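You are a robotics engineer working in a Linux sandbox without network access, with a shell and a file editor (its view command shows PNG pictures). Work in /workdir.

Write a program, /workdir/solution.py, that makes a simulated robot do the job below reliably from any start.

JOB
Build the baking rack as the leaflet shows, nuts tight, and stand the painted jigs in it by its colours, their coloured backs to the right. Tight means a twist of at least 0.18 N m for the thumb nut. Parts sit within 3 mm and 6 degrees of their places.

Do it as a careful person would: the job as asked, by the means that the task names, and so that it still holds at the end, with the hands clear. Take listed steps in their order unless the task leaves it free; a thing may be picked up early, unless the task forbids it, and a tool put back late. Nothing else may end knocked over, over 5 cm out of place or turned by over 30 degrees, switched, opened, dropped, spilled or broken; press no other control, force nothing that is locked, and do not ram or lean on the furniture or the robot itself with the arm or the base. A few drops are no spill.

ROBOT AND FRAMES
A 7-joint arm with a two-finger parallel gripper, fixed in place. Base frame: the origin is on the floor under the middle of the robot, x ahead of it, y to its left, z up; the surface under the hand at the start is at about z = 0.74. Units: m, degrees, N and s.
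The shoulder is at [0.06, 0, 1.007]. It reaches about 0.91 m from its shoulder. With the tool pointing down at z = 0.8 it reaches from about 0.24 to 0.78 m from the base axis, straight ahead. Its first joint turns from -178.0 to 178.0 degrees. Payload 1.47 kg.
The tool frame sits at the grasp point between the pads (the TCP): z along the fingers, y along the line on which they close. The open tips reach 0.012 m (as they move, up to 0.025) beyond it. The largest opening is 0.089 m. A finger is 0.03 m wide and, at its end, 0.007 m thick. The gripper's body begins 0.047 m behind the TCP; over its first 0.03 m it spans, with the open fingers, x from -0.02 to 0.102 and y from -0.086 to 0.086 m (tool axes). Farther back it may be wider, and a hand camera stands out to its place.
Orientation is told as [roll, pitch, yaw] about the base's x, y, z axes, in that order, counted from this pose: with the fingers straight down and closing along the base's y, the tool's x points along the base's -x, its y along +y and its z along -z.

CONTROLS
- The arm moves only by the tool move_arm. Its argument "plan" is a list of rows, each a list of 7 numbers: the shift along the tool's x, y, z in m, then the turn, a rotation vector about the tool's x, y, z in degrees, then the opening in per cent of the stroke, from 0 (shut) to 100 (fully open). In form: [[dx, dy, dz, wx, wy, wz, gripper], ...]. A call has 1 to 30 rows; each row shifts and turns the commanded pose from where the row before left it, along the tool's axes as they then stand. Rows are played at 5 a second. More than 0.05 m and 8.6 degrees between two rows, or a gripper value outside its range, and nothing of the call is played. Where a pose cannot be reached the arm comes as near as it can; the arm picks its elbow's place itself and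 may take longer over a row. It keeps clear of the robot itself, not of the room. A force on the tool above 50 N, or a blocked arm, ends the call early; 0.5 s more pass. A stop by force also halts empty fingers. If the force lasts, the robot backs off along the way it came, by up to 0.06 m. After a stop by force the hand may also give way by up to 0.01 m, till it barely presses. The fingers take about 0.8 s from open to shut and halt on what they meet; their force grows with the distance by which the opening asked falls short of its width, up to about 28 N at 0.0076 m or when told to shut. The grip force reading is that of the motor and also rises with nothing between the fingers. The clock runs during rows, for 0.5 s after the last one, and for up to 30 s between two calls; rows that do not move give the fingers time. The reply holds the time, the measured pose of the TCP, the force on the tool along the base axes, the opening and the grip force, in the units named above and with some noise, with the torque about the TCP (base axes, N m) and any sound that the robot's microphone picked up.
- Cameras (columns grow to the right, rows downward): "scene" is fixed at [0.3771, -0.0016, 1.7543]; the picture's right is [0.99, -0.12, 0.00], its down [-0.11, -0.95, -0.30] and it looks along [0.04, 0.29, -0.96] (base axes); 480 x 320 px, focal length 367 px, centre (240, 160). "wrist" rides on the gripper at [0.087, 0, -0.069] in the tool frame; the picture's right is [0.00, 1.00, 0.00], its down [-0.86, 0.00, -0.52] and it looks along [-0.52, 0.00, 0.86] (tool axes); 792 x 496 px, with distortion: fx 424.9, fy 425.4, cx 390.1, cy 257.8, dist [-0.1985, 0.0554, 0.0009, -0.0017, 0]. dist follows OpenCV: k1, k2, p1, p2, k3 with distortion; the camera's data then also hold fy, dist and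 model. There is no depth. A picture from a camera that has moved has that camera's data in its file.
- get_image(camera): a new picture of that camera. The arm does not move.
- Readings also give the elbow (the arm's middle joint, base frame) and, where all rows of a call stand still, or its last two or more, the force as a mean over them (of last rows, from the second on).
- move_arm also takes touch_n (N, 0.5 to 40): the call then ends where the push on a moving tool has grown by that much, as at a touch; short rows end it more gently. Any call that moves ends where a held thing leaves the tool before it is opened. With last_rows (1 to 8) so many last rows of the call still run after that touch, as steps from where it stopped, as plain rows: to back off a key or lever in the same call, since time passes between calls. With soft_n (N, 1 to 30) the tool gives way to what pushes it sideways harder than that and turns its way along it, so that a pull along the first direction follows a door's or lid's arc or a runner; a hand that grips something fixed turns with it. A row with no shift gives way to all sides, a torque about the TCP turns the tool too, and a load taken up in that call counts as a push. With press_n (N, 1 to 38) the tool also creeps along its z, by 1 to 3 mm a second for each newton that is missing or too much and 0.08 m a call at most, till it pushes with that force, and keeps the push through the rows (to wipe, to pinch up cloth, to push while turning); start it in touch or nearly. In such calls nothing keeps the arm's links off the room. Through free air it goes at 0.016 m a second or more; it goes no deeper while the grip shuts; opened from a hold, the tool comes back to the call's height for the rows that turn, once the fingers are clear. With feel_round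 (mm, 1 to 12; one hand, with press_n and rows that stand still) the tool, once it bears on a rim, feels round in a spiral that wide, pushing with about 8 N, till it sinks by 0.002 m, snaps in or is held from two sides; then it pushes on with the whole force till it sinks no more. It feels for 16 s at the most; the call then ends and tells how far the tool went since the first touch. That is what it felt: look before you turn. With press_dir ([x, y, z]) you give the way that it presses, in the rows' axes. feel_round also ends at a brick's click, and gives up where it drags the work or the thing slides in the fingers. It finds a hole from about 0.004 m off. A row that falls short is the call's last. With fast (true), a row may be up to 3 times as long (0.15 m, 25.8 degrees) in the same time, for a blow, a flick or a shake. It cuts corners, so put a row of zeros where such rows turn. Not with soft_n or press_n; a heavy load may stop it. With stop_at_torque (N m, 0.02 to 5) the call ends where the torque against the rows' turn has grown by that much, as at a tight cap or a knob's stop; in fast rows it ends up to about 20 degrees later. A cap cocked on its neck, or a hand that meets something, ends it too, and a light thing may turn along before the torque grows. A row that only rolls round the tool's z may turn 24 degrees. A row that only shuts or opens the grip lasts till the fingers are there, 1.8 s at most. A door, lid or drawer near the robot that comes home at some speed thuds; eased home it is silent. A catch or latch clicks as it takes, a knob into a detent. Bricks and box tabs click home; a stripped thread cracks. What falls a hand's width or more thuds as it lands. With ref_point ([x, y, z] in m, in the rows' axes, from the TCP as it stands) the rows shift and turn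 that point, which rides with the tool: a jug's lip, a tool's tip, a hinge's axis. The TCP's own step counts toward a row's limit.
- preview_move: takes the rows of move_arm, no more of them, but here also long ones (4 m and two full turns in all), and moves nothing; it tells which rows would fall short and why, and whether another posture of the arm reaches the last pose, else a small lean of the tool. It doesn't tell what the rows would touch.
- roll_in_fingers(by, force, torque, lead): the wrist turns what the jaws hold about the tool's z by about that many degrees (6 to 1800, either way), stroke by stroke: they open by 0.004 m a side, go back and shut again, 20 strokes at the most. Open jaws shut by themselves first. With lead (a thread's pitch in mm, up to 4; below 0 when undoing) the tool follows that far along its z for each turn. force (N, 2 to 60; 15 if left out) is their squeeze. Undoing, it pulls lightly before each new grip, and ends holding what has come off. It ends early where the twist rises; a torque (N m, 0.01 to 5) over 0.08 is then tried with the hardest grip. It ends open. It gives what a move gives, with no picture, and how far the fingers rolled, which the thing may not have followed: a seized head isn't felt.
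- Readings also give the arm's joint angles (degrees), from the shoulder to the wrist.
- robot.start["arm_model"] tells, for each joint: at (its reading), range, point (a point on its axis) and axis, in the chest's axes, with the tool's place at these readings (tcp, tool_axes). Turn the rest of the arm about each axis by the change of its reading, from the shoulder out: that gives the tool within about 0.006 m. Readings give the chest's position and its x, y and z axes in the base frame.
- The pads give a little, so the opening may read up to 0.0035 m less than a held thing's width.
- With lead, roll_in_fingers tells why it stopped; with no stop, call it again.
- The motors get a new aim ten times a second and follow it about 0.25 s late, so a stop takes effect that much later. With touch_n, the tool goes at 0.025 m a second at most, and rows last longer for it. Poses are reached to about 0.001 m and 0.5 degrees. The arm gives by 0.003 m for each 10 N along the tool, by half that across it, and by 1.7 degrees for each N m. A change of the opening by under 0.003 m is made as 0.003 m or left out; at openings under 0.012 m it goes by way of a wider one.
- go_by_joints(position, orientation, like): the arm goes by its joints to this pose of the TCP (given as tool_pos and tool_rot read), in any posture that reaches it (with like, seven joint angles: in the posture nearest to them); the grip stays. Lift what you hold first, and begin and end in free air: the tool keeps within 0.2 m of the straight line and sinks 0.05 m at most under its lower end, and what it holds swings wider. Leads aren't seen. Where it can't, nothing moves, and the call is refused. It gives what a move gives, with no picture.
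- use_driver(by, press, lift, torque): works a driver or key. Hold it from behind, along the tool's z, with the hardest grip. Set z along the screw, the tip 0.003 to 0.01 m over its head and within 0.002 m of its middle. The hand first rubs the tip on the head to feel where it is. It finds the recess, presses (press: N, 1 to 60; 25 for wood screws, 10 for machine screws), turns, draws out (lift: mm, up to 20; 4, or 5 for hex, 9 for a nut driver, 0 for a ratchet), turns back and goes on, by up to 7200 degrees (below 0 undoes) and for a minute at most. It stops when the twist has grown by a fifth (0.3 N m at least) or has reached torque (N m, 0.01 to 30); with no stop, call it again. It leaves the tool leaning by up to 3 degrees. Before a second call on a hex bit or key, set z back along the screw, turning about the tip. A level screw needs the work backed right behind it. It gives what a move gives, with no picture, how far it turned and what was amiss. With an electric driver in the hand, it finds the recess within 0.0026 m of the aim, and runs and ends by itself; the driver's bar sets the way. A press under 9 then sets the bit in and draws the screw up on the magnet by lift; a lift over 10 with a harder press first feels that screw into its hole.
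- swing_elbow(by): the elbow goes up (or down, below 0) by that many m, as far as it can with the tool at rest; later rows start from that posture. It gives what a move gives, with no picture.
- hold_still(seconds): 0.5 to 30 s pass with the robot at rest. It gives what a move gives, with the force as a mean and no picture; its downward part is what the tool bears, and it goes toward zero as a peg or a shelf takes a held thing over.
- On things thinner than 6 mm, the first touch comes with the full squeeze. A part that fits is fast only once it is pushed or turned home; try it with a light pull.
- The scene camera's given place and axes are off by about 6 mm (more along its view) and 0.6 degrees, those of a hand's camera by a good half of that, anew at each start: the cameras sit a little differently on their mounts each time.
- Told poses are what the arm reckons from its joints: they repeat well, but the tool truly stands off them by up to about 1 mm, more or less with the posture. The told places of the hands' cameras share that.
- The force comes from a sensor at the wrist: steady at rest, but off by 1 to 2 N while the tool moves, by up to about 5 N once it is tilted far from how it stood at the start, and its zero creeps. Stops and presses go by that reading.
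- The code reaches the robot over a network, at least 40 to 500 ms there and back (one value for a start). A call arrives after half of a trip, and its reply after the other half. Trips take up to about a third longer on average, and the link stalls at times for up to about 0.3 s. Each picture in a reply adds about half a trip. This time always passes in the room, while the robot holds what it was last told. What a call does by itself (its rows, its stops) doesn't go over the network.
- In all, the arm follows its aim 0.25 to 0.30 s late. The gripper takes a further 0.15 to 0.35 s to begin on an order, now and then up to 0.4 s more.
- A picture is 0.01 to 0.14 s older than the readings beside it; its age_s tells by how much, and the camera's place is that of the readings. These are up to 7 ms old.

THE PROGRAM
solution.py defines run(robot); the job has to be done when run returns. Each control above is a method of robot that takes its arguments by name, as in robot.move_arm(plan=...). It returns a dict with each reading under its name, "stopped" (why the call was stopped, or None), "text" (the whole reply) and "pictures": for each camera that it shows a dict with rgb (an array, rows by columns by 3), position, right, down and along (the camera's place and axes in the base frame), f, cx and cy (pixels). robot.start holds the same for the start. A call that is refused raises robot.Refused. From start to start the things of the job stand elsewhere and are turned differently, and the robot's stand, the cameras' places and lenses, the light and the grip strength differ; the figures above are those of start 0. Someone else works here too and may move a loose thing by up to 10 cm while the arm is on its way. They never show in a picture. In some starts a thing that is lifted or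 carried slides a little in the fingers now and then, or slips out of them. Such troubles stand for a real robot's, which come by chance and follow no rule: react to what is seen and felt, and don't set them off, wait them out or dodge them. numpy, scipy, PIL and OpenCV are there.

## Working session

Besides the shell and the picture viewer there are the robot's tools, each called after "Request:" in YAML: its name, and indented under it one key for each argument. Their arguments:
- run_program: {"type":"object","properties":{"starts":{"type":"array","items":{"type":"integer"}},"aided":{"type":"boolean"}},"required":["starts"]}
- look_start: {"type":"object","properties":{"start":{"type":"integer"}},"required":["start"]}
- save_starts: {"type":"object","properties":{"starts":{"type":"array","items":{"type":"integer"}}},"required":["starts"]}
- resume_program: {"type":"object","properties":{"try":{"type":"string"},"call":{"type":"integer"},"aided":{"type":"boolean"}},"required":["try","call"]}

Start 0 reads:
t: 0.0
tool_pos: [0.177, 0.3255, 1.0802]
tool_rot: [0.0, 0.1, -0.1]
contact_force: [0.0, 0.0, 0.0]
wrist_torque: [0.0, 0.0, 0.0]
width: 0.0887
grasp_force: 0.0
joint angles: [66.2, -25.8, 3.0, 123.0, 1.4, 82.7, -111.1]
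elbow: [0.025, -0.072, 1.2941]
chest position: [0.0002, 0.0, 1.007]
chest axes: [[1.0, 0.0, 0.0], [0.0, 1.0, 0.0], [0.0, 0.0, 1.0]]
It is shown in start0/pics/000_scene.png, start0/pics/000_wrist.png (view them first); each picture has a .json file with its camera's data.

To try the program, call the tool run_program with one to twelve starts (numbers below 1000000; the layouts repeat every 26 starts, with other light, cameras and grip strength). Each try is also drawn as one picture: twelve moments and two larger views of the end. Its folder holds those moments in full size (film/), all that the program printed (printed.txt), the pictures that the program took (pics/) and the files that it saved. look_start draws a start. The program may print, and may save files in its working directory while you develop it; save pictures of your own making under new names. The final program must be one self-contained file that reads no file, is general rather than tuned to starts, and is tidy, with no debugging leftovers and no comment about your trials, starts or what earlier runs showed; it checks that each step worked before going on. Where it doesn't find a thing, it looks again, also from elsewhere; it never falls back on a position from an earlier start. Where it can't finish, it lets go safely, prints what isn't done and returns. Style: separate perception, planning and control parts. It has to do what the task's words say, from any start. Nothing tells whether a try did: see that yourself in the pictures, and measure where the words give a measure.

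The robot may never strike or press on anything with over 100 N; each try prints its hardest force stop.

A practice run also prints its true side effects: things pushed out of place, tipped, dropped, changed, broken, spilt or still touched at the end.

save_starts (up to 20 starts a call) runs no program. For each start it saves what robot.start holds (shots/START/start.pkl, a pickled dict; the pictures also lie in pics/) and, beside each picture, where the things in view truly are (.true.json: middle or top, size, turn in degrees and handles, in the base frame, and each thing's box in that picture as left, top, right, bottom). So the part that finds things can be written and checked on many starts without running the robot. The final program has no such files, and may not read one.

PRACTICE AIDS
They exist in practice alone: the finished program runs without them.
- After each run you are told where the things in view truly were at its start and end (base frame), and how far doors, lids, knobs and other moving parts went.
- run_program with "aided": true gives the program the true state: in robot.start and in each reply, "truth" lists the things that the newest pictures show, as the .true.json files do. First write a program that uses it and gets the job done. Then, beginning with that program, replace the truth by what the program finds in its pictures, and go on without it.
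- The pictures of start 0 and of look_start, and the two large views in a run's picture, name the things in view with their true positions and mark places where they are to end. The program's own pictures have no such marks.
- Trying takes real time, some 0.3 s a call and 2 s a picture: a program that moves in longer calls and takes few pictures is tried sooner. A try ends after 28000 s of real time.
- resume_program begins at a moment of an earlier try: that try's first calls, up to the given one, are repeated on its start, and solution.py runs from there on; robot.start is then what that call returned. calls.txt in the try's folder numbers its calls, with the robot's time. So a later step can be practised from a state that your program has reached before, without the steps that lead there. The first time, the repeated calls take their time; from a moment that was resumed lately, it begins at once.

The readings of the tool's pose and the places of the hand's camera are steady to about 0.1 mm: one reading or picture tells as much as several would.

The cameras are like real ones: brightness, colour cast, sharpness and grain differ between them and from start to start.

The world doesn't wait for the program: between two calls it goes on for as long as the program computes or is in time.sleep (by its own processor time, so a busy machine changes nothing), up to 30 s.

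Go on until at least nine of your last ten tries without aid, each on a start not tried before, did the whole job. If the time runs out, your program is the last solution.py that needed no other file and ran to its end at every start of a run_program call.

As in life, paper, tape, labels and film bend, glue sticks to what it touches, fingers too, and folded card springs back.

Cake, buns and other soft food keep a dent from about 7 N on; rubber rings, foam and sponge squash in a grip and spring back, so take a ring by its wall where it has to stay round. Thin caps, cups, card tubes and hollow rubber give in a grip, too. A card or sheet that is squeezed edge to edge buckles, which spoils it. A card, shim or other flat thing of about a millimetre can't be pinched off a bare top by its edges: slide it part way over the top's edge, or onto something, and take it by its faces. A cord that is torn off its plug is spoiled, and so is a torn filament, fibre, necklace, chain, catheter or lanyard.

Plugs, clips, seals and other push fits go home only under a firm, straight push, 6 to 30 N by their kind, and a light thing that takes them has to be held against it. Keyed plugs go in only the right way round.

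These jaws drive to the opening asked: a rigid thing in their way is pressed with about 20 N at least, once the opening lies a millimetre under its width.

```bash
cd /workdir; ls -laR . | head -50; cat start0/pics/*.json; nproc; free -g; python3 -c "import cv2, scipy, numpy; print(cv2.__version__, scipy.__version__, numpy.__version__)"
```

```text
.:
total 16
drwxr-xr-x  4 agent agent 4096 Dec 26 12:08 .
drwxr-xr-x 22 root  root  4096 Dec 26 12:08 ..
drwxr-xr-x  2 agent agent 4096 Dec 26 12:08 pics
drwxr-xr-x  3 agent agent 4096 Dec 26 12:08 start0

./pics:
total 8
drwxr-xr-x 2 agent agent 4096 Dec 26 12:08 .
drwxr-xr-x 4 agent agent 4096 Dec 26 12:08 ..

./start0:
total 12
drwxr-xr-x 3 agent agent 4096 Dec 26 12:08 .
drwxr-xr-x 4 agent agent 4096 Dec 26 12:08 ..
drwxr-xr-x 2 agent agent 4096 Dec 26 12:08 pics

./start0/pics:
total 824
drwxr-xr-x 2 agent agent   4096 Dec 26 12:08 .
drwxr-xr-x 3 agent agent   4096 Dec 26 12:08 ..
-rw-r--r-- 1 agent agent    199 Jan  1  1970 000_scene.json
-rw-r--r-- 1 agent agent 265985 Jan  1  1970 000_scene.png
-rw-r--r-- 1 agent agent    270 Jan  1  1970 000_wrist.json
-rw-r--r-- 1 agent agent 558840 Jan  1  1970 000_wrist.png
{"position": [0.3771, -0.0016, 1.7543], "right": [0.9928, -0.1201, 0.0], "down": [-0.1147, -0.9482, -0.2963], "along": [0.0356, 0.2942, -0.9551], "f": 367.4, "cx": 240.0, "cy": 160.0, "age_s": 0.061}{"position": [0.0908, 0.325, 1.1497], "right": [0.0014, 1.0, 0.0008], "down": [0.8574, -0.0015, 0.5146], "along": [0.5146, 0.0, -0.8574], "f": 424.9, "cx": 390.1, "cy": 257.8, "fy": 425.4, "dist": [-0.1985, 0.0554, 0.0009, -0.0017, 0], "model": "radial", "age_s": 0.042}2
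               total        used        free      shared  buff/cache   available
Mem:               3           0           3           0           0           3
Swap:              0           0           0
4.12.0 1.16.1 2.3.5
```

View /workdir/start0/pics/000_scene.png

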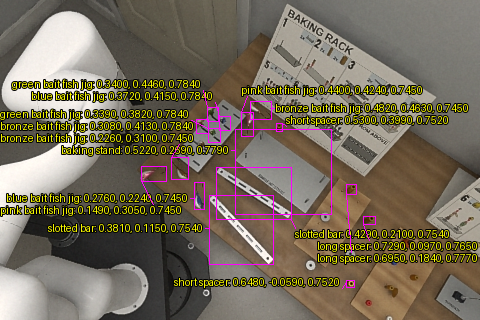

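View /workdir/start0/pics/000_wrist.png

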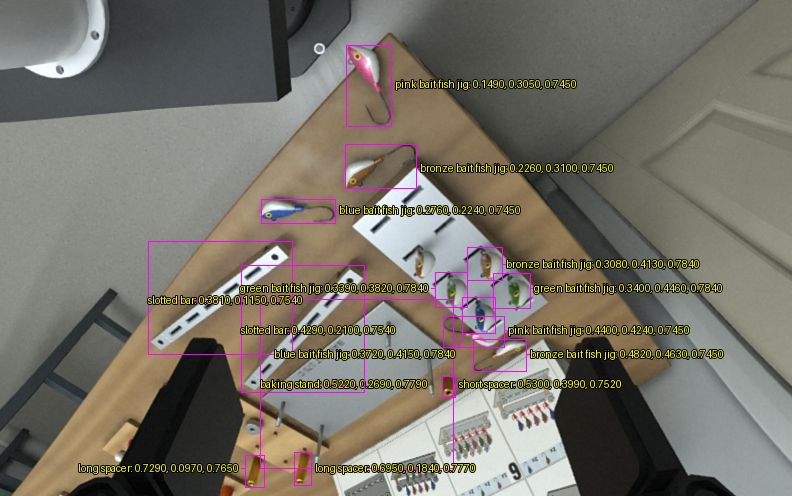

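Request:
save_starts:
  starts: [0,1,2,3,4,5,6,7,8,9,10,11,12,13,14,15,16,17,18,19]

```text
shots/0: start.pkl, pics/000_scene.true.json, pics/000_wrist.true.json
shots/1: start.pkl, pics/000_scene.true.json, pics/000_wrist.true.json
shots/2: start.pkl, pics/000_scene.true.json, pics/000_wrist.true.json
shots/3: start.pkl, pics/000_scene.true.json, pics/000_wrist.true.json
shots/4: start.pkl, pics/000_scene.true.json, pics/000_wrist.true.json
shots/5: start.pkl, pics/000_scene.true.json, pics/000_wrist.true.json
shots/6: start.pkl, pics/000_scene.true.json, pics/000_wrist.true.json
shots/7: start.pkl, pics/000_scene.true.json, pics/000_wrist.true.json
shots/8: start.pkl, pics/000_scene.true.json, pics/000_wrist.true.json
shots/9: start.pkl, pics/000_scene.true.json, pics/000_wrist.true.json
shots/10: start.pkl, pics/000_scene.true.json, pics/000_wrist.true.json
shots/11: start.pkl, pics/000_scene.true.json, pics/000_wrist.true.json
shots/12: start.pkl, pics/000_scene.true.json, pics/000_wrist.true.json
shots/13: start.pkl, pics/000_scene.true.json, pics/000_wrist.true.json
shots/14: start.pkl, pics/000_scene.true.json, pics/000_wrist.true.json
shots/15: start.pkl, pics/000_scene.true.json, pics/000_wrist.true.json
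shots/16: start.pkl, pics/000_scene.true.json, pics/000_wrist.true.json
shots/17: start.pkl, pics/000_scene.true.json, pics/000_wrist.true.json
shots/18: start.pkl, pics/000_scene.true.json, pics/000_wrist.true.json
shots/19: start.pkl, pics/000_scene.true.json, pics/000_wrist.true.json
```

Request:
save_starts:
  starts: [20,21,22,23,24,25]

```text
shots/20: start.pkl, pics/000_scene.true.json, pics/000_wrist.true.json
shots/21: start.pkl, pics/000_scene.true.json, pics/000_wrist.true.json
shots/22: start.pkl, pics/000_scene.true.json, pics/000_wrist.true.json
shots/23: start.pkl, pics/000_scene.true.json, pics/000_wrist.true.json
shots/24: start.pkl, pics/000_scene.true.json, pics/000_wrist.true.json
shots/25: start.pkl, pics/000_scene.true.json, pics/000_wrist.true.json
```

```bash
cd /workdir; ls shots/0 shots/0/pics; cat shots/0/pics/000_scene.true.json; echo; cat shots/0/pics/000_wrist.true.json; python3 -c "
import pickle
d=pickle.load(open('shots/0/start.pkl','rb'))
for k,v in d.items():
    if k!='pictures': print(k,v)
print(d['pictures']['wrist'].keys())
"
```

```text
shots/0:
pics
start.pkl

shots/0/pics:
000_scene.json
000_scene.png
000_scene.true.json
000_wrist.json
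000_wrist.png
000_wrist.true.json
{"time_s": 0.0, "things": [{"name": "baking stand", "centre": [0.522, 0.269, 0.779], "size": [0.25, 0.125, 0.078], "yaw": -45.0, "tilt": 0, "foot_top_z": [0.74, 0.818], "box": [235, 129, 331, 214]}, {"name": "slotted bar", "centre": [0.381, 0.115, 0.754], "size": [0.236, 0.018, 0.028], "yaw": -54.0, "tilt": 0, "foot_top_z": [0.74, 0.768], "box": [209, 195, 273, 264]}, {"name": "short spacer", "centre": [0.53, 0.399, 0.752], "size": [0.015, 0.015, 0.024], "yaw": -160.0, "tilt": 0, "foot_top_z": [0.74, 0.764], "box": [276, 123, 282, 131]}, {"name": "short spacer", "centre": [0.648, -0.059, 0.752], "size": [0.015, 0.015, 0.024], "yaw": -6.0, "tilt": 0, "foot_top_z": [0.74, 0.764], "box": [346, 280, 354, 287]}, {"name": "slotted bar", "centre": [0.429, 0.21, 0.754], "size": [0.236, 0.018, 0.028], "yaw": -40.0, "tilt": 0, "foot_top_z": [0.74, 0.768], "box": [216, 167, 291, 219]}, {"name": "long spacer", "centre": [0.729, 0.097, 0.765], "size": [0.015, 0.015, 0.05], "yaw": -166.0, "tilt": 0, "foot_top_z": [0.74, 0.79], "box": [363, 216, 375, 224]}, {"name": "long spacer", "centre": [0.695, 0.184, 0.777], "size": [0.015, 0.015, 0.05], "yaw": -134.0, "tilt": 0, "foot_top_z": [0.752, 0.802], "box": [346, 184, 356, 194]}, {"name": "blue bait fish jig", "centre": [0.372, 0.415, 0.784], "size": [0.031, 0.012, 0.079], "yaw": -45.0, "tilt": 7, "foot_top_z": [0.743, 0.826], "box": [219, 116, 230, 130]}, {"name": "bronze bait fish jig", "centre": [0.226, 0.31, 0.745], "size": [0.031, 0.012, 0.079], "yaw": 32.0, "tilt": 90, "foot_top_z": [0.735, 0.755], "box": [171, 157, 188, 179]}, {"name": "pink bait fish jig", "centre": [0.44, 0.424, 0.745], "size": [0.031, 0.012, 0.079], "yaw": 166.0, "tilt": 90, "foot_top_z": [0.735, 0.755], "box": [241, 112, 253, 136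]}, {"name": "bronze bait fish jig", "centre": [0.308, 0.413, 0.784], "size": [0.031, 0.012, 0.079], "yaw": -45.0, "tilt": 7, "foot_top_z": [0.743, 0.826], "box": [196, 119, 208, 133]}, {"name": "blue bait fish jig", "centre": [0.276, 0.224, 0.745], "size": [0.031, 0.012, 0.079], "yaw": 2.0, "tilt": 90, "foot_top_z": [0.735, 0.755], "box": [194, 182, 204, 209]}, {"name": "bronze bait fish jig", "centre": [0.482, 0.463, 0.745], "size": [0.031, 0.012, 0.079], "yaw": 38.0, "tilt": 88, "foot_top_z": [0.734, 0.755], "box": [250, 101, 271, 119]}, {"name": "green bait fish jig", "centre": [0.339, 0.382, 0.784], "size": [0.031, 0.012, 0.079], "yaw": -45.0, "tilt": 7, "foot_top_z": [0.743, 0.826], "box": [208, 128, 220, 142]}, {"name": "pink bait fish jig", "centre": [0.149, 0.305, 0.745], "size": [0.031, 0.012, 0.079], "yaw": -65.0, "tilt": 90, "foot_top_z": [0.735, 0.755], "box": [141, 166, 166, 181]}, {"name": "green bait fish jig", "centre": [0.34, 0.446, 0.784], "size": [0.031, 0.012, 0.079], "yaw": -45.0, "tilt": 7, "foot_top_z": [0.743, 0.826], "box": [207, 107, 218, 121]}]}
{"time_s": 0.0, "things": [{"name": "baking stand", "centre": [0.522, 0.269, 0.779], "size": [0.25, 0.125, 0.078], "yaw": -45.0, "tilt": 0, "foot_top_z": [0.74, 0.818], "box": [260, 299, 453, 468]}, {"name": "slotted bar", "centre": [0.381, 0.115, 0.754], "size": [0.236, 0.018, 0.028], "yaw": -54.0, "tilt": 0, "foot_top_z": [0.74, 0.768], "box": [148, 241, 292, 354]}, {"name": "short spacer", "centre": [0.53, 0.399, 0.752], "size": [0.015, 0.015, 0.024], "yaw": -160.0, "tilt": 0, "foot_top_z": [0.74, 0.764], "box": [442, 376, 455, 397]}, {"name": "short spacer", "centre": [0.648, -0.059, 0.752], "size": [0.015, 0.015, 0.024], "yaw": -6.0, "tilt": 0, "foot_top_z": [0.74, 0.764]}, {"name": "slotted bar",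 "centre": [0.429, 0.21, 0.754], "size": [0.236, 0.018, 0.028], "yaw": -40.0, "tilt": 0, "foot_top_z": [0.74, 0.768], "box": [241, 265, 364, 392]}, {"name": "long spacer", "centre": [0.729, 0.097, 0.765], "size": [0.015, 0.015, 0.05], "yaw": -166.0, "tilt": 0, "foot_top_z": [0.74, 0.79], "box": [245, 455, 264, 487]}, {"name": "long spacer", "centre": [0.695, 0.184, 0.777], "size": [0.015, 0.015, 0.05], "yaw": -134.0, "tilt": 0, "foot_top_z": [0.752, 0.802], "box": [294, 452, 311, 485]}, {"name": "blue bait fish jig", "centre": [0.372, 0.415, 0.784], "size": [0.031, 0.012, 0.079], "yaw": -45.0, "tilt": 7, "foot_top_z": [0.743, 0.826], "box": [462, 297, 495, 333]}, {"name": "bronze bait fish jig", "centre": [0.226, 0.31, 0.745], "size": [0.031, 0.012, 0.079], "yaw": 32.0, "tilt": 90, "foot_top_z": [0.735, 0.755], "box": [345, 144, 416, 188]}, {"name": "pink bait fish jig", "centre": [0.44, 0.424, 0.745], "size": [0.031, 0.012, 0.079], "yaw": 166.0, "tilt": 90, "foot_top_z": [0.735, 0.755], "box": [443, 316, 504, 347]}, {"name": "bronze bait fish jig", "centre": [0.308, 0.413, 0.784], "size": [0.031, 0.012, 0.079], "yaw": -45.0, "tilt": 7, "foot_top_z": [0.743, 0.826], "box": [467, 247, 502, 280]}, {"name": "blue bait fish jig", "centre": [0.276, 0.224, 0.745], "size": [0.031, 0.012, 0.079], "yaw": 2.0, "tilt": 90, "foot_top_z": [0.735, 0.755], "box": [261, 199, 335, 223]}, {"name": "bronze bait fish jig", "centre": [0.482, 0.463, 0.745], "size": [0.031, 0.012, 0.079], "yaw": 38.0, "tilt": 88, "foot_top_z": [0.734, 0.755], "box": [473, 339, 526, 371]}, {"name": "green bait fish jig", "centre": [0.339, 0.382, 0.784], "size": [0.031, 0.012, 0.079], "yaw": -45.0, "tilt": 7, "foot_top_z": [0.743, 0.826], "box": [435, 272, 467, 307]}, {"name": "pink bait fish jig", "centre": [0.149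, 0.305, 0.745], "size": [0.031, 0.012, 0.079], "yaw": -65.0, "tilt": 90, "foot_top_z": [0.735, 0.755], "box": [346, 45, 391, 126]}, {"name": "green bait fish jig", "centre": [0.34, 0.446, 0.784], "size": [0.031, 0.012, 0.079], "yaw": -45.0, "tilt": 7, "foot_top_z": [0.743, 0.826], "box": [493, 273, 530, 308]}]}stopped None
text t: 0.0
tool_pos: [0.177, 0.3255, 1.0802]
tool_rot: [0.0, 0.1, -0.1]
contact_force: [0.0, 0.0, 0.0]
wrist_torque: [0.0, 0.0, 0.0]
width: 0.0887
grasp_force: 0.0
joint angles: [66.2, -25.8, 3.0, 123.0, 1.4, 82.7, -111.1]
elbow: [0.025, -0.072, 1.2941]
chest position: [0.0002, 0.0, 1.007]
chest axes: [[1.0, 0.0, 0.0], [0.0, 1.0, 0.0], [0.0, 0.0, 1.0]]
t 0.0
tool_pos [0.177, 0.3255, 1.0802]
tool_rot [0.0, 0.1, -0.1]
contact_force [0.0, 0.0, 0.0]
wrist_torque [0.0, 0.0, 0.0]
width 0.0887
grasp_force 0.0
joint angles [66.2, -25.8, 3.0, 123.0, 1.4, 82.7, -111.1]
elbow [0.025, -0.072, 1.2941]
chest position [0.0002, 0.0, 1.007]
chest axes [[1.0, 0.0, 0.0], [0.0, 1.0, 0.0], [0.0, 0.0, 1.0]]
arm_model {'at': [66.23, -25.75, 3.03, 123.02, 1.43, 82.71, -111.12], 'range': [[-175.0, 175.0], [-116.0, 118.0], [-175.0, 175.0], [-3.0, 181.0], [-175.0, 175.0], [-95.0, 178.0], [-175.0, 175.0]], 'point': [[0.06, 0.0, 0.0], [0.06, 0.0, 0.0], [0.0087, -0.1165, 0.2639], [0.0252, -0.0722, 0.2867], [0.15, 0.2544, 0.32], [0.15, 0.2544, 0.32], [0.1773, 0.3253, 0.223]], 'axis': [[0.0, 0.0, 1.0], [-0.9152, 0.4031, 0.0], [-0.1751, -0.3976, 0.9007], [-0.9331, 0.359, -0.023], [0.3589, 0.9247, -0.127], [-0.9322, 0.362, 0.0018], [-0.0017, 0.0006, -1.0]], 'slides': [False, False, False, False, False, False, False], 'tcp': [0.1771, 0.3254, 0.0733], 'tool_axes': [[-1.0, 0.0018, 0.0017], [0.0018, 1.0, 0.0006], [-0.0017, 0.0006, -1.0]]}
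dict_keys(['position', 'right', 'down', 'along', 'f', 'cx', 'cy', 'fy', 'dist', 'model', 'age_s', 'rgb'])
```

```bash
cd /workdir; mkdir -p v; python3 -c "
import cv2
a=cv2.imread('shots/0/pics/000_scene.png'); cv2.imwrite('v/a.png',cv2.resize(a,None,fx=3,fy=3,interpolation=cv2.INTER_CUBIC))
a=cv2.imread('shots/0/pics/000_wrist.png'); cv2.imwrite('v/b.png',cv2.resize(a,None,fx=2,fy=2,interpolation=cv2.INTER_CUBIC))
"
```

```text
(no output)
```

View /workdir/v/a.png

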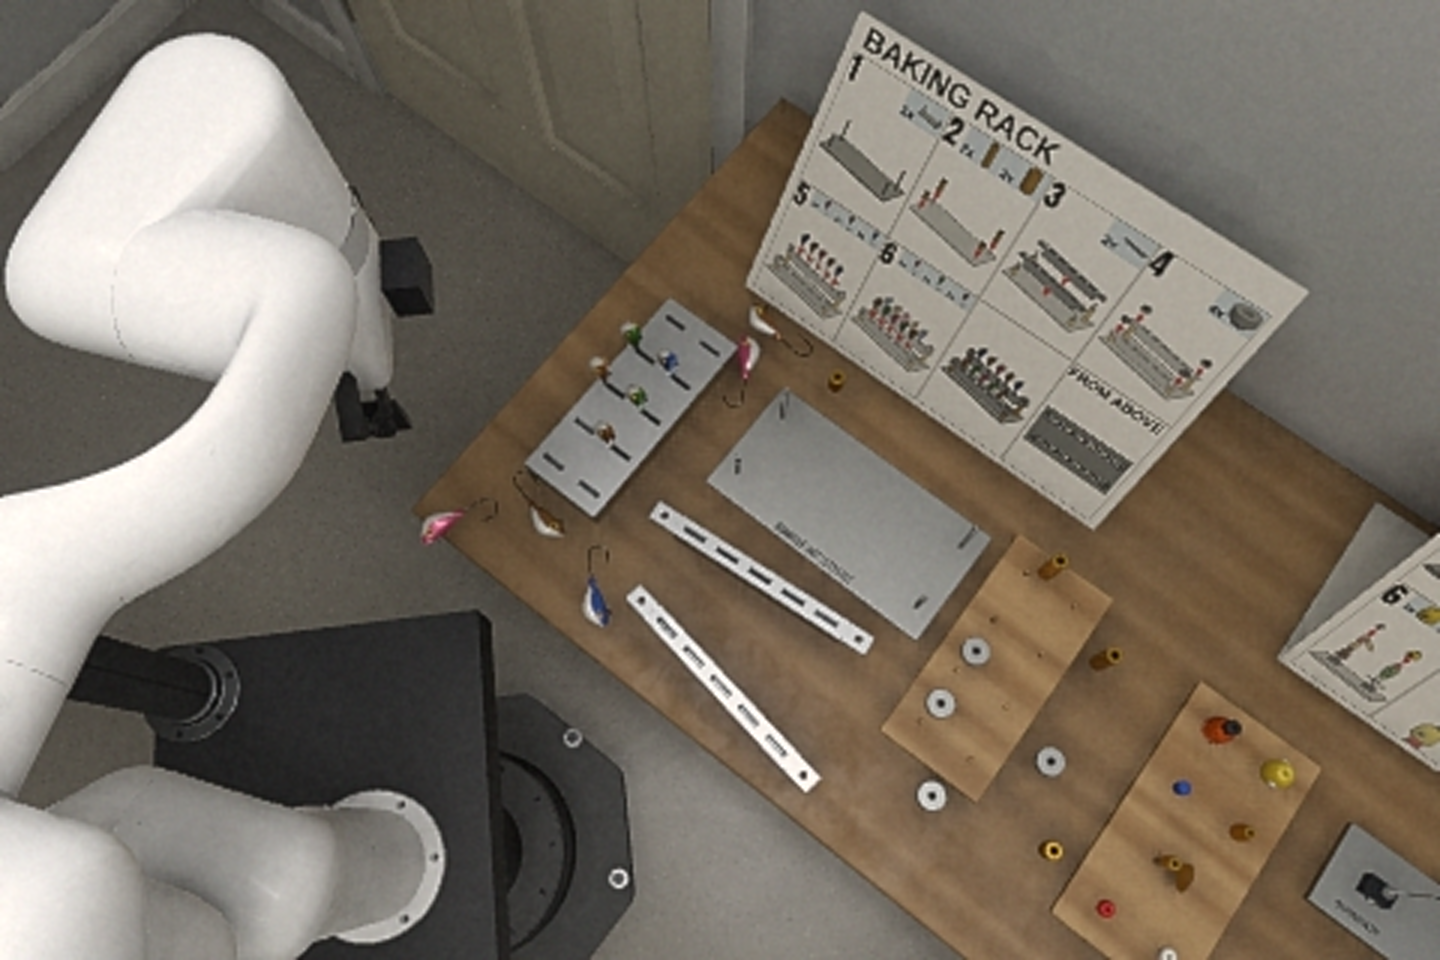

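View /workdir/v/b.png

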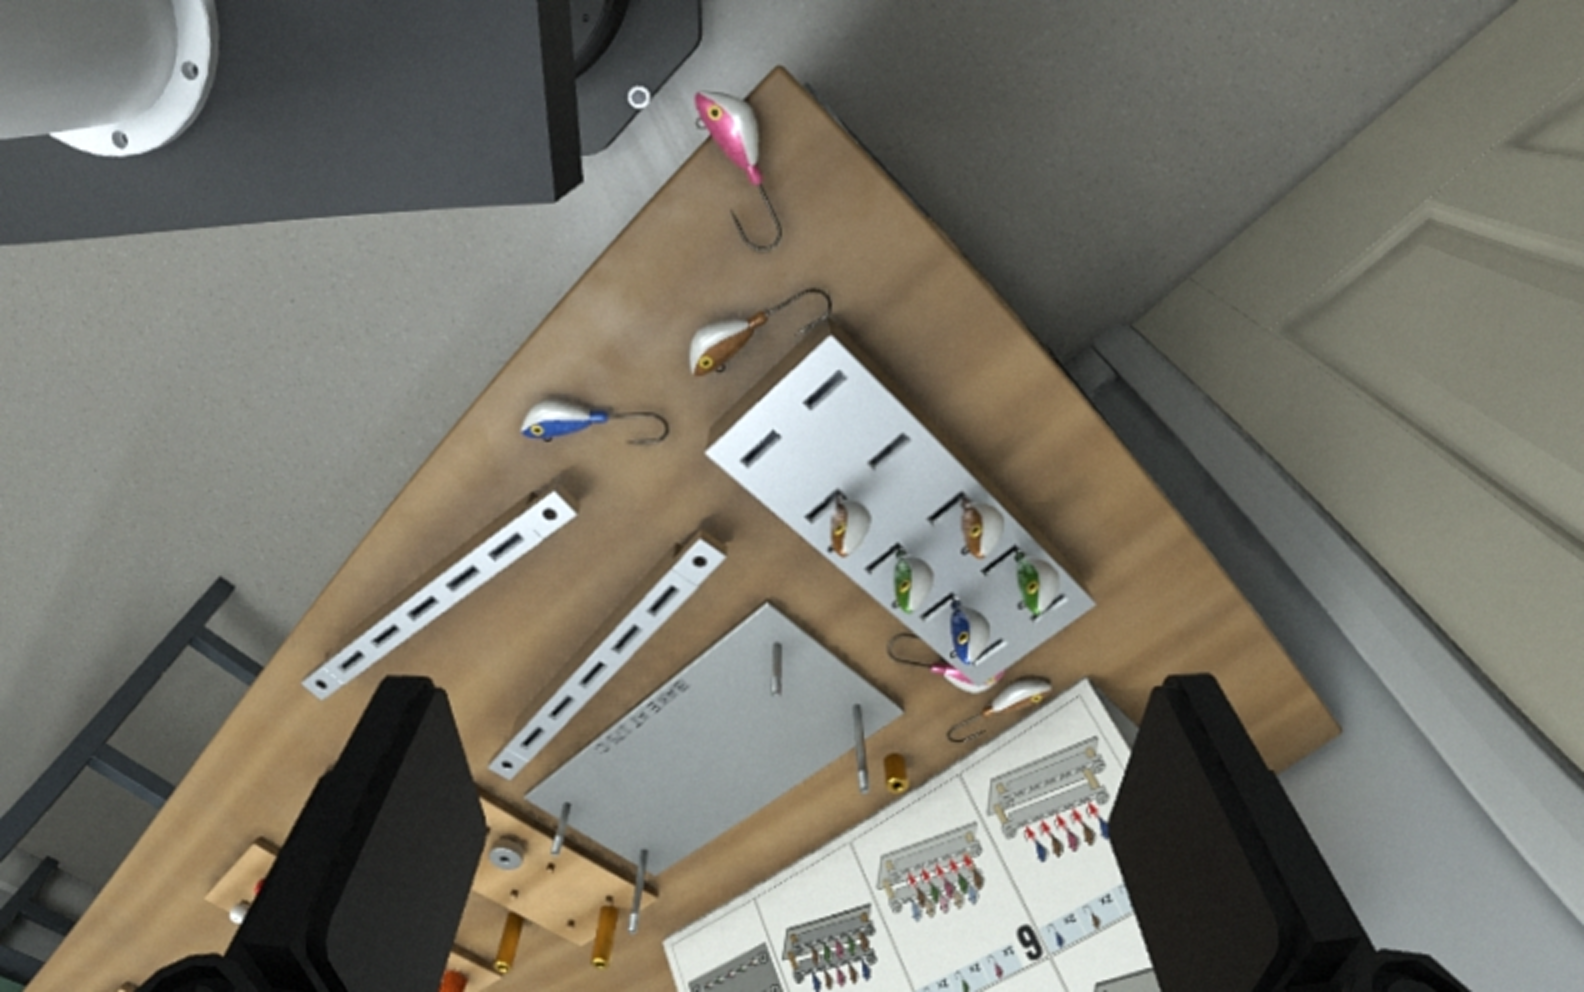

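```bash
cd /workdir; python3 -c "
import cv2, numpy as np
for k in range(0,26,6):
    ims=[cv2.resize(cv2.imread(f'shots/{i%26}/pics/000_scene.png'),None,fx=1.6,fy=1.6,interpolation=cv2.INTER_CUBIC) for i in range(k,k+6)]
    for j,im in enumerate(ims): cv2.putText(im,str((k+j)%26),(10,30),0,1,(0,0,255),2)
    cv2.imwrite(f'v/m{k//6}.png',np.vstack([np.hstack(ims[0:2]),np.hstack(ims[2:4]),np.hstack(ims[4:6])]))
"
```

```text
(no output)
```

View /workdir/v/m0.png

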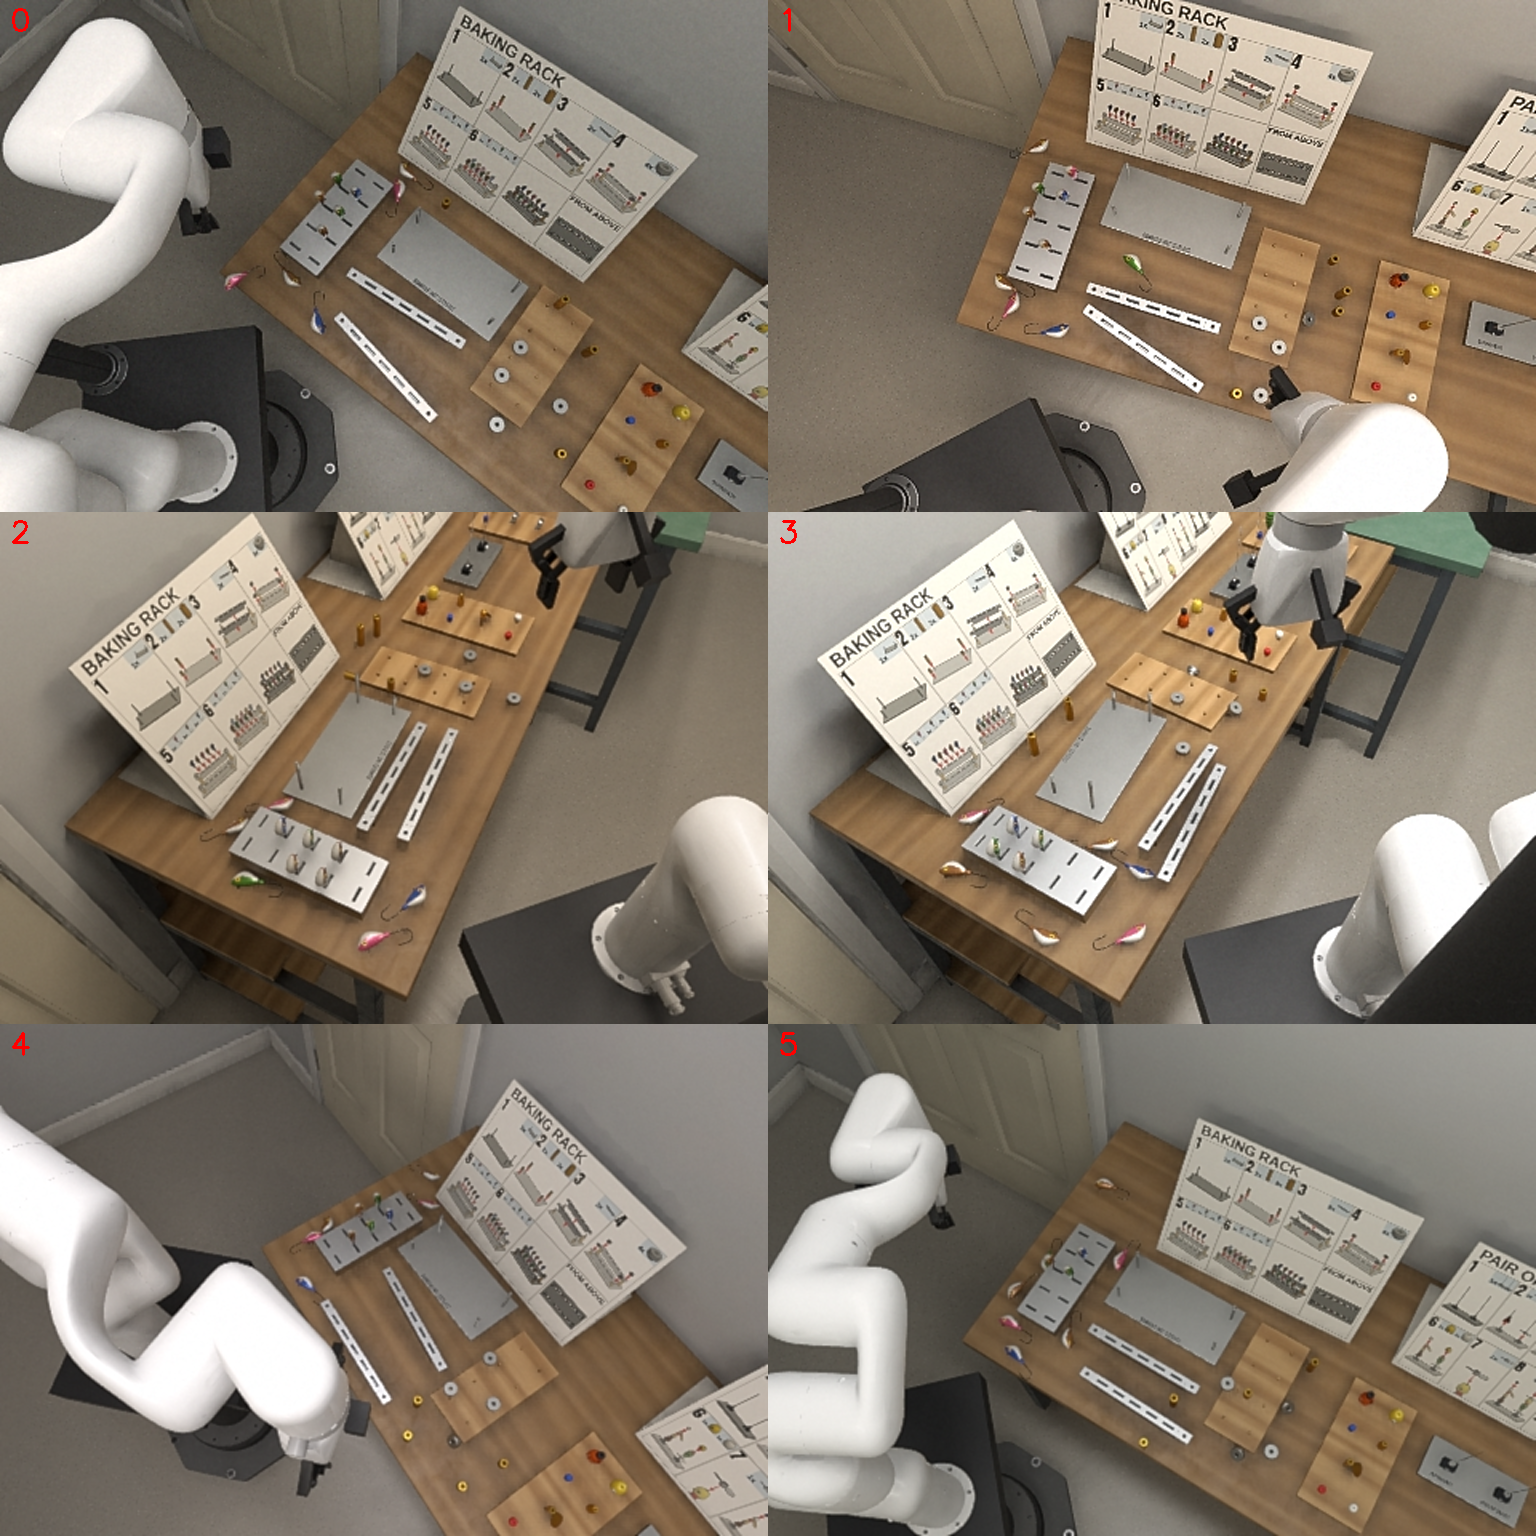

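View /workdir/v/m1.png

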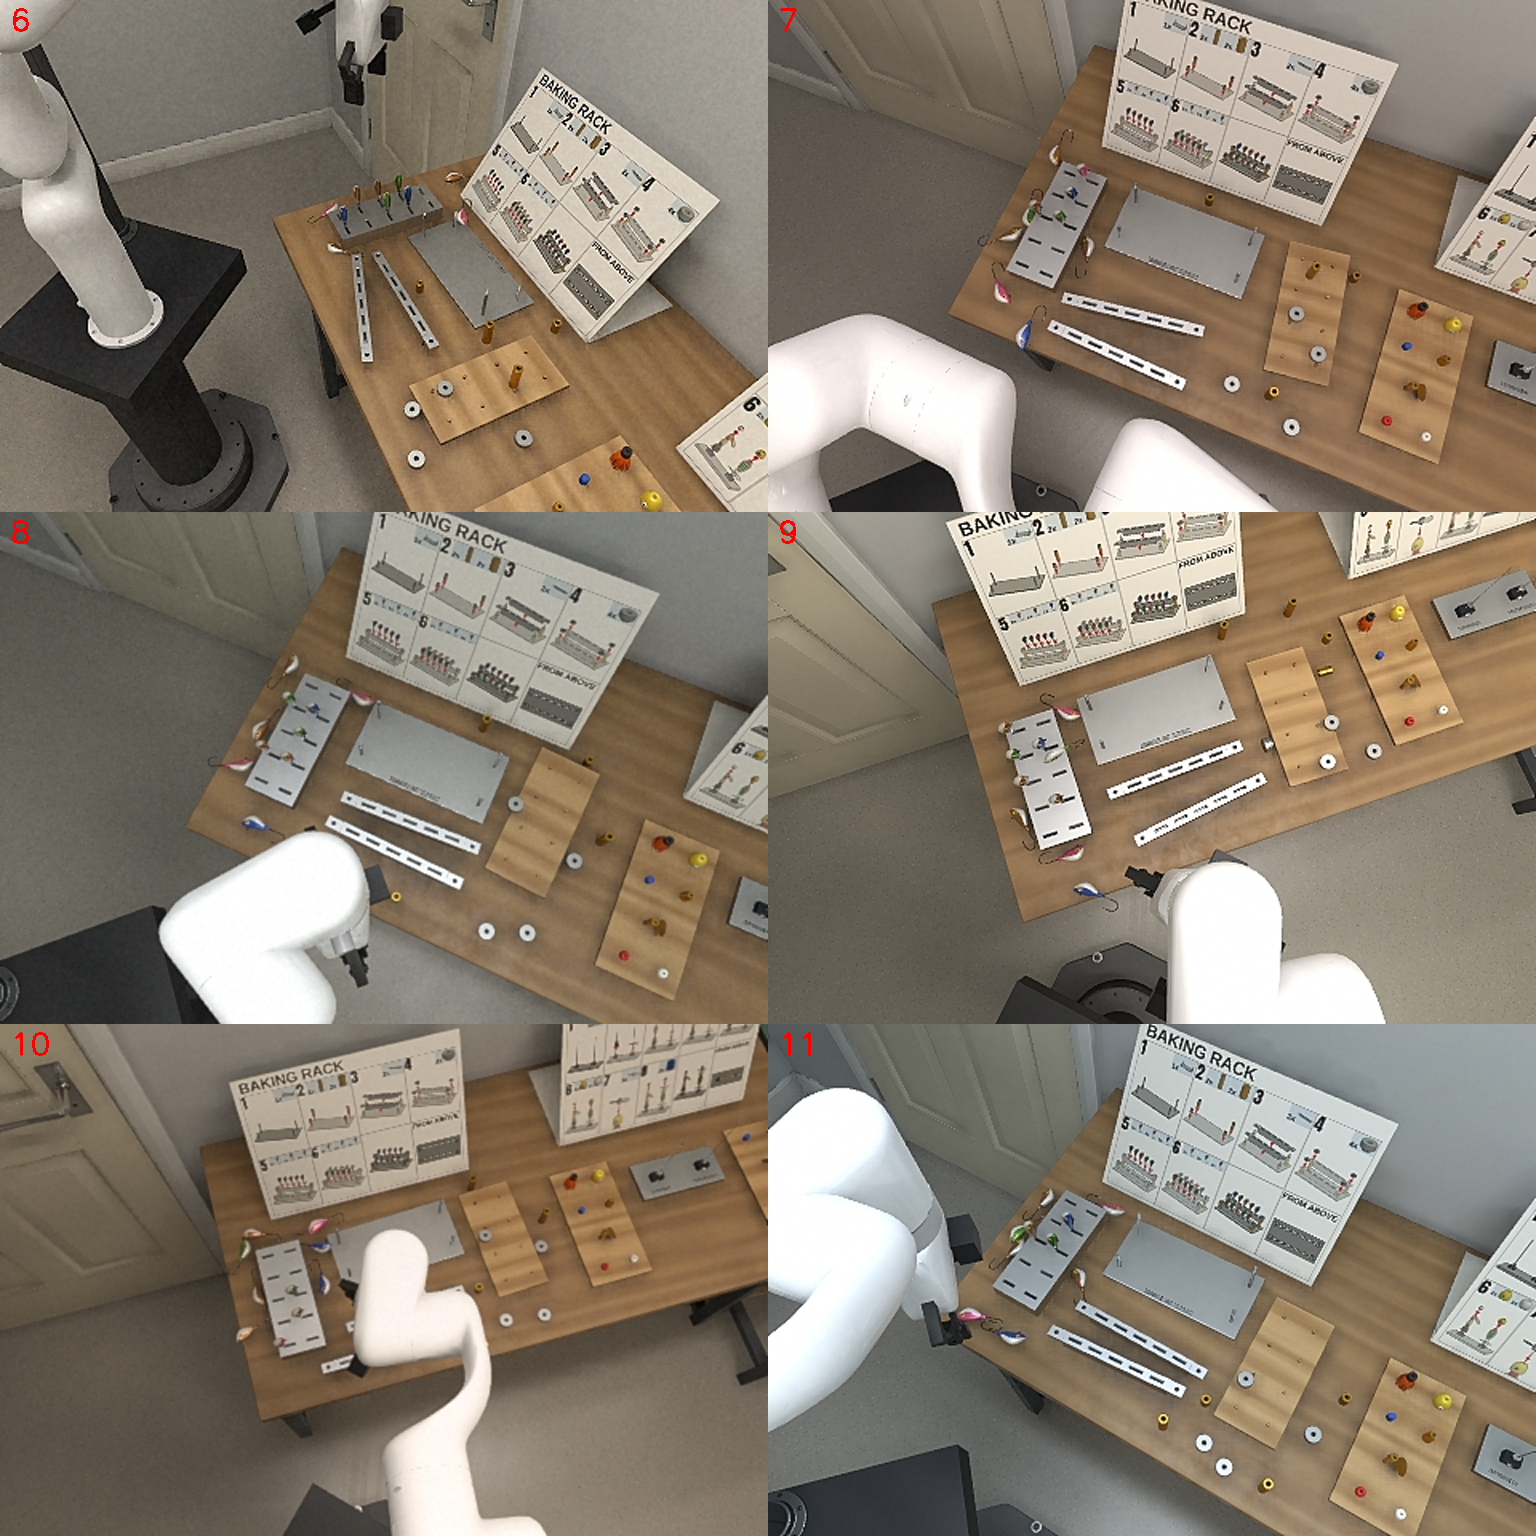

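```bash
cd /workdir; cat > tab.py <<'E'
import json,pickle,numpy as np
for i in range(26):
    th={}
    for c in ('scene','wrist'):
        for t in json.load(open(f'shots/{i}/pics/000_{c}.true.json'))['things']:
            th[(t['name'],tuple(t['centre']))]=t
    d=pickle.load(open(f'shots/{i}/start.pkl','rb'))
    st=[t for t in th.values() if t['name']=='baking stand']
    from collections import Counter
    print(i,'tool',d['tool_pos'],d['tool_rot'],'chest',d['chest position'],np.round(d['chest axes'][0],2),'stand',[(s['centre'],s['yaw']) for s in st], 'cam',np.round(d['pictures']['scene']['position'],2), round(d['pictures']['scene']['f']))
    print('    ',{k.replace(' bait fish jig','')[:12]:v for k,v in Counter(t['name'] for t in th.values()).items()})
E
python3 tab.py
```

```text
0 tool [0.177, 0.3255, 1.0802] [0.0, 0.1, -0.1] chest [0.0002, 0.0, 1.007] [1. 0. 0.] stand [([0.522, 0.269, 0.779], -45.0)] cam [ 0.38 -0.    1.75] 367
     {'baking stand': 1, 'slotted bar': 2, 'short spacer': 2, 'long spacer': 2, 'blue': 2, 'bronze': 3, 'pink': 2, 'green': 2}
1 tool [0.468, -0.0059, 1.0624] [0.0, 0.0, -0.1] chest [0.0001, -0.0001, 1.0069] [1. 0. 0.] stand [([0.535, 0.382, 0.779], -48.0)] cam [0.33 0.11 1.77] 373
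     {'baking stand': 1, 'slotted bar': 2, 'short spacer': 2, 'long spacer': 2, 'blue': 2, 'bronze': 3, 'pink': 2, 'green': 2}
2 tool [0.4018, -0.0057, 1.0904] [0.0, 0.1, 0.0] chest [-0.0, -0.0001, 1.0068] [1. 0. 0.] stand [([0.517, 0.271, 0.779], -43.0)] cam [-0.09  0.42  1.52] 360
     {'baking stand': 1, 'slotted bar': 2, 'short spacer': 2, 'long spacer': 2, 'blue': 2, 'bronze': 3, 'pink': 2, 'green': 2}
3 tool [0.3905, 0.0292, 1.0479] [0.0, 0.0, 0.0] chest [0.0, 0.0001, 1.0072] [1. 0. 0.] stand [([0.515, 0.255, 0.779], 140.0)] cam [-0.16  0.35  1.54] 379
     {'baking stand': 1, 'slotted bar': 2, 'short spacer': 2, 'long spacer': 2, 'blue': 2, 'bronze': 3, 'pink': 2, 'green': 2}
4 tool [0.448, -0.1154, 1.0586] [0.0, 0.0, 0.0] chest [0.0001, 0.0001, 1.007] [1. 0. 0.] stand [([0.598, 0.259, 0.779], -44.0)] cam [ 0.54 -0.19  1.72] 315
     {'baking stand': 1, 'slotted bar': 2, 'short spacer': 2, 'long spacer': 2, 'blue': 2, 'bronze': 3, 'pink': 2, 'green': 2}
5 tool [0.191, 0.4419, 1.0066] [0.1, 0.0, -0.1] chest [0.0, 0.0, 1.007] [1. 0. 0.] stand [([0.555, 0.251, 0.779], -45.0)] cam [ 0.4  -0.21  2.05] 440
     {'baking stand': 1, 'slotted bar': 2, 'short spacer': 2, 'long spacer': 2, 'blue': 2, 'bronze': 3, 'pink': 2, 'green': 2}
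6 tool [0.3815, 0.3555, 1.0704] [0.0, 0.1, 0.0] chest [-0.0001, 0.0, 1.007] [1. 0. 0.] stand [([0.592, 0.316, 0.779], 137.0)] cam [ 0.69 -0.4   1.52] 345
     {'baking stand': 1, 'slotted bar': 2, 'short spacer': 2, 'long spacer': 2, 'blue': 2, 'bronze': 3, 'pink': 2, 'green': 2}
7 tool [0.4627, -0.0171, 0.9946] [0.0, 0.0, 0.1] chest [0.0002, 0.0, 1.0067] [1. 0. 0.] stand [([0.626, 0.392, 0.779], -45.0)] cam [0.43 0.05 1.74] 385
     {'baking stand': 1, 'slotted bar': 2, 'short spacer': 2, 'long spacer': 2, 'blue': 2, 'bronze': 3, 'pink': 2, 'green': 2}
8 tool [0.4556, 0.0807, 1.0234] [0.0, 0.0, 0.0] chest [-0.0001, 0.0001, 1.007] [1. 0. 0.] stand [([0.661, 0.286, 0.779], -45.0)] cam [0.49 0.02 1.74] 389
     {'baking stand': 1, 'slotted bar': 2, 'short spacer': 2, 'long spacer': 2, 'blue': 2, 'bronze': 3, 'pink': 2, 'green': 2}
9 tool [0.3908, 0.0274, 1.0518] [0.2, 0.0, 0.0] chest [-0.0, 0.0, 1.0069] [1. 0. 0.] stand [([0.661, 0.216, 0.779], -45.0)] cam [0.38 0.08 1.73] 370
     {'baking stand': 1, 'slotted bar': 2, 'short spacer': 2, 'long spacer': 2, 'blue': 2, 'bronze': 3, 'pink': 2, 'green': 2}
10 tool [0.4184, 0.1979, 1.039] [0.0, 0.0, 0.0] chest [0.0001, -0.0, 1.007] [1. 0. 0.] stand [([0.636, 0.308, 0.779], -42.0)] cam [0.17 0.07 2.05] 440
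     {'baking stand': 1, 'slotted bar': 2, 'short spacer': 2, 'long spacer': 2, 'blue': 2, 'bronze': 3, 'pink': 2, 'green': 2}
11 tool [0.257, 0.2899, 1.0771] [0.0, 0.0, 0.0] chest [-0.0002, 0.0001, 1.0068] [1. 0. 0.] stand [([0.571, 0.399, 0.779], -43.0)] cam [ 0.4  -0.04  1.69] 383
     {'baking stand': 1, 'slotted bar': 2, 'short spacer': 2, 'long spacer': 2, 'blue': 2, 'bronze': 3, 'pink': 2, 'green': 2}
12 tool [0.279, 0.4423, 1.0791] [-0.1, 0.0, -0.1] chest [0.0, 0.0, 1.0068] [1. 0. 0.] stand [([0.547, 0.309, 0.779], -45.0)] cam [ 0.74 -0.57  1.72] 440
     {'baking stand': 1, 'slotted bar': 2, 'short spacer': 2, 'long spacer': 2, 'blue': 2, 'bronze': 3, 'pink': 2, 'green': 2}
13 tool [0.2733, 0.353, 1.074] [-0.1, 0.0, 0.0] chest [0.0, -0.0001, 1.0071] [1. 0. 0.] stand [([0.59, 0.216, 0.779], -45.0)] cam [ 0.31 -0.21  2.09] 440
     {'baking stand': 1, 'slotted bar': 2, 'short spacer': 2, 'long spacer': 2, 'blue': 2, 'bronze': 3, 'pink': 2, 'green': 2}
14 tool [0.4429, 0.1348, 0.9961] [0.0, 0.0, 0.0] chest [-0.0001, -0.0001, 1.007] [1. 0. 0.] stand [([0.59, 0.216, 0.779], -45.0)] cam [ 0.24 -0.19  2.06] 440
     {'baking stand': 1, 'slotted bar': 2, 'short spacer': 2, 'long spacer': 2, 'blue': 2, 'bronze': 3, 'pink': 2, 'green': 2}
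15 tool [0.3971, 0.0701, 1.0981] [0.0, -0.1, 0.1] chest [0.0, 0.0001, 1.007] [1. 0. 0.] stand [([0.476, 0.329, 0.779], -44.0)] cam [0.11 0.21 1.69] 359
     {'baking stand': 1, 'slotted bar': 2, 'short spacer': 2, 'long spacer': 2, 'blue': 2, 'bronze': 3, 'pink': 2, 'green': 2}
16 tool [0.4203, 0.3288, 1.0319] [0.0, 0.1, 0.0] chest [-0.0001, 0.0001, 1.007] [1. 0. 0.] stand [([0.607, 0.293, 0.779], -46.0)] cam [ 0.51 -0.09  1.71] 385
     {'baking stand': 1, 'slotted bar': 2, 'short spacer': 2, 'long spacer': 2, 'blue': 2, 'bronze': 3, 'pink': 2, 'green': 2}
17 tool [0.2706, 0.2931, 1.0703] [0.0, 0.0, -0.1] chest [0.0, 0.0001, 1.007] [1. 0. 0.] stand [([0.521, 0.308, 0.779], -43.0)] cam [ 0.53 -0.07  1.69] 334
     {'baking stand': 1, 'slotted bar': 2, 'short spacer': 2, 'long spacer': 2, 'blue': 2, 'bronze': 3, 'pink': 2, 'green': 2}
18 tool [0.4639, 0.017, 1.0484] [0.0, 0.0, 0.0] chest [-0.0001, 0.0001, 1.007] [1. 0. 0.] stand [([0.52, -0.115, 0.779], -90.0)] cam [ 0.08 -0.23  2.07] 440
     {'baking stand': 1, 'slotted bar': 2, 'long spacer': 2, 'blue': 2, 'bronze': 4, 'pink': 2, 'green': 2, 'thumb nut': 1}
19 tool [0.4558, -0.0012, 1.0972] [0.0, 0.0, 0.0] chest [0.0001, 0.0001, 1.0071] [1. 0. 0.] stand [([0.619, 0.372, 0.779], -42.0)] cam [-0.22  0.46  1.33] 346
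     {'baking stand': 1, 'slotted bar': 2, 'short spacer': 2, 'long spacer': 2, 'blue': 2, 'bronze': 3, 'pink': 2, 'green': 2}
20 tool [0.4047, -0.0202, 1.0769] [0.0, 0.0, 0.0] chest [-0.0, 0.0, 1.0069] [1. 0. 0.] stand [([0.618, 0.325, 0.779], -41.0)] cam [-0.01  0.53  1.54] 378
     {'baking stand': 1, 'slotted bar': 2, 'short spacer': 2, 'long spacer': 2, 'blue': 2, 'bronze': 3, 'pink': 2, 'green': 2}
21 tool [0.4331, 0.3121, 0.9975] [0.0, 0.0, 0.0] chest [0.0, 0.0001, 1.007] [1. 0. 0.] stand [([0.484, 0.322, 0.779], -45.0)] cam [0.2 0.1 1.8] 440
     {'baking stand': 1, 'slotted bar': 2, 'short spacer': 2, 'long spacer': 2, 'blue': 2, 'bronze': 3, 'pink': 2, 'green': 2}
22 tool [0.1627, 0.3714, 1.1] [0.0, 0.0, 0.0] chest [0.0001, 0.0, 1.007] [ 1. -0.  0.] stand [([0.277, 0.52, 0.779], -3.0)] cam [0.56 0.23 1.71] 331
     {'baking stand': 1, 'slotted bar': 2, 'short spacer': 2, 'long spacer': 2, 'blue': 2, 'bronze': 3, 'pink': 2, 'green': 2}
23 tool [0.4462, -0.0727, 1.0857] [0.1, 0.0, 0.1] chest [-0.0, -0.0, 1.007] [1. 0. 0.] stand [([0.59, 0.357, 0.779], -45.0)] cam [0.32 0.23 1.77] 385
     {'baking stand': 1, 'slotted bar': 2, 'short spacer': 2, 'long spacer': 2, 'blue': 2, 'bronze': 3, 'pink': 2, 'green': 2}
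24 tool [0.4241, 0.2708, 1.0921] [0.0, 0.0, 0.0] chest [-0.0001, 0.0001, 1.0073] [1. 0. 0.] stand [([0.597, 0.42, 0.779], -45.0)] cam [0.07 0.17 2.05] 440
     {'baking stand': 1, 'slotted bar': 2, 'short spacer': 2, 'long spacer': 2, 'blue': 2, 'bronze': 3, 'pink': 2, 'green': 2}
25 tool [0.4047, -0.0286, 1.0933] [-0.1, 0.0, 0.0] chest [-0.0001, -0.0, 1.007] [1. 0. 0.] stand [([0.538, 0.37, 0.779], -53.0)] cam [0.34 0.05 1.7 ] 398
     {'baking stand': 1, 'slotted bar': 2, 'short spacer': 2, 'long spacer': 2, 'blue': 2, 'bronze': 3, 'pink': 2, 'green': 2}
```

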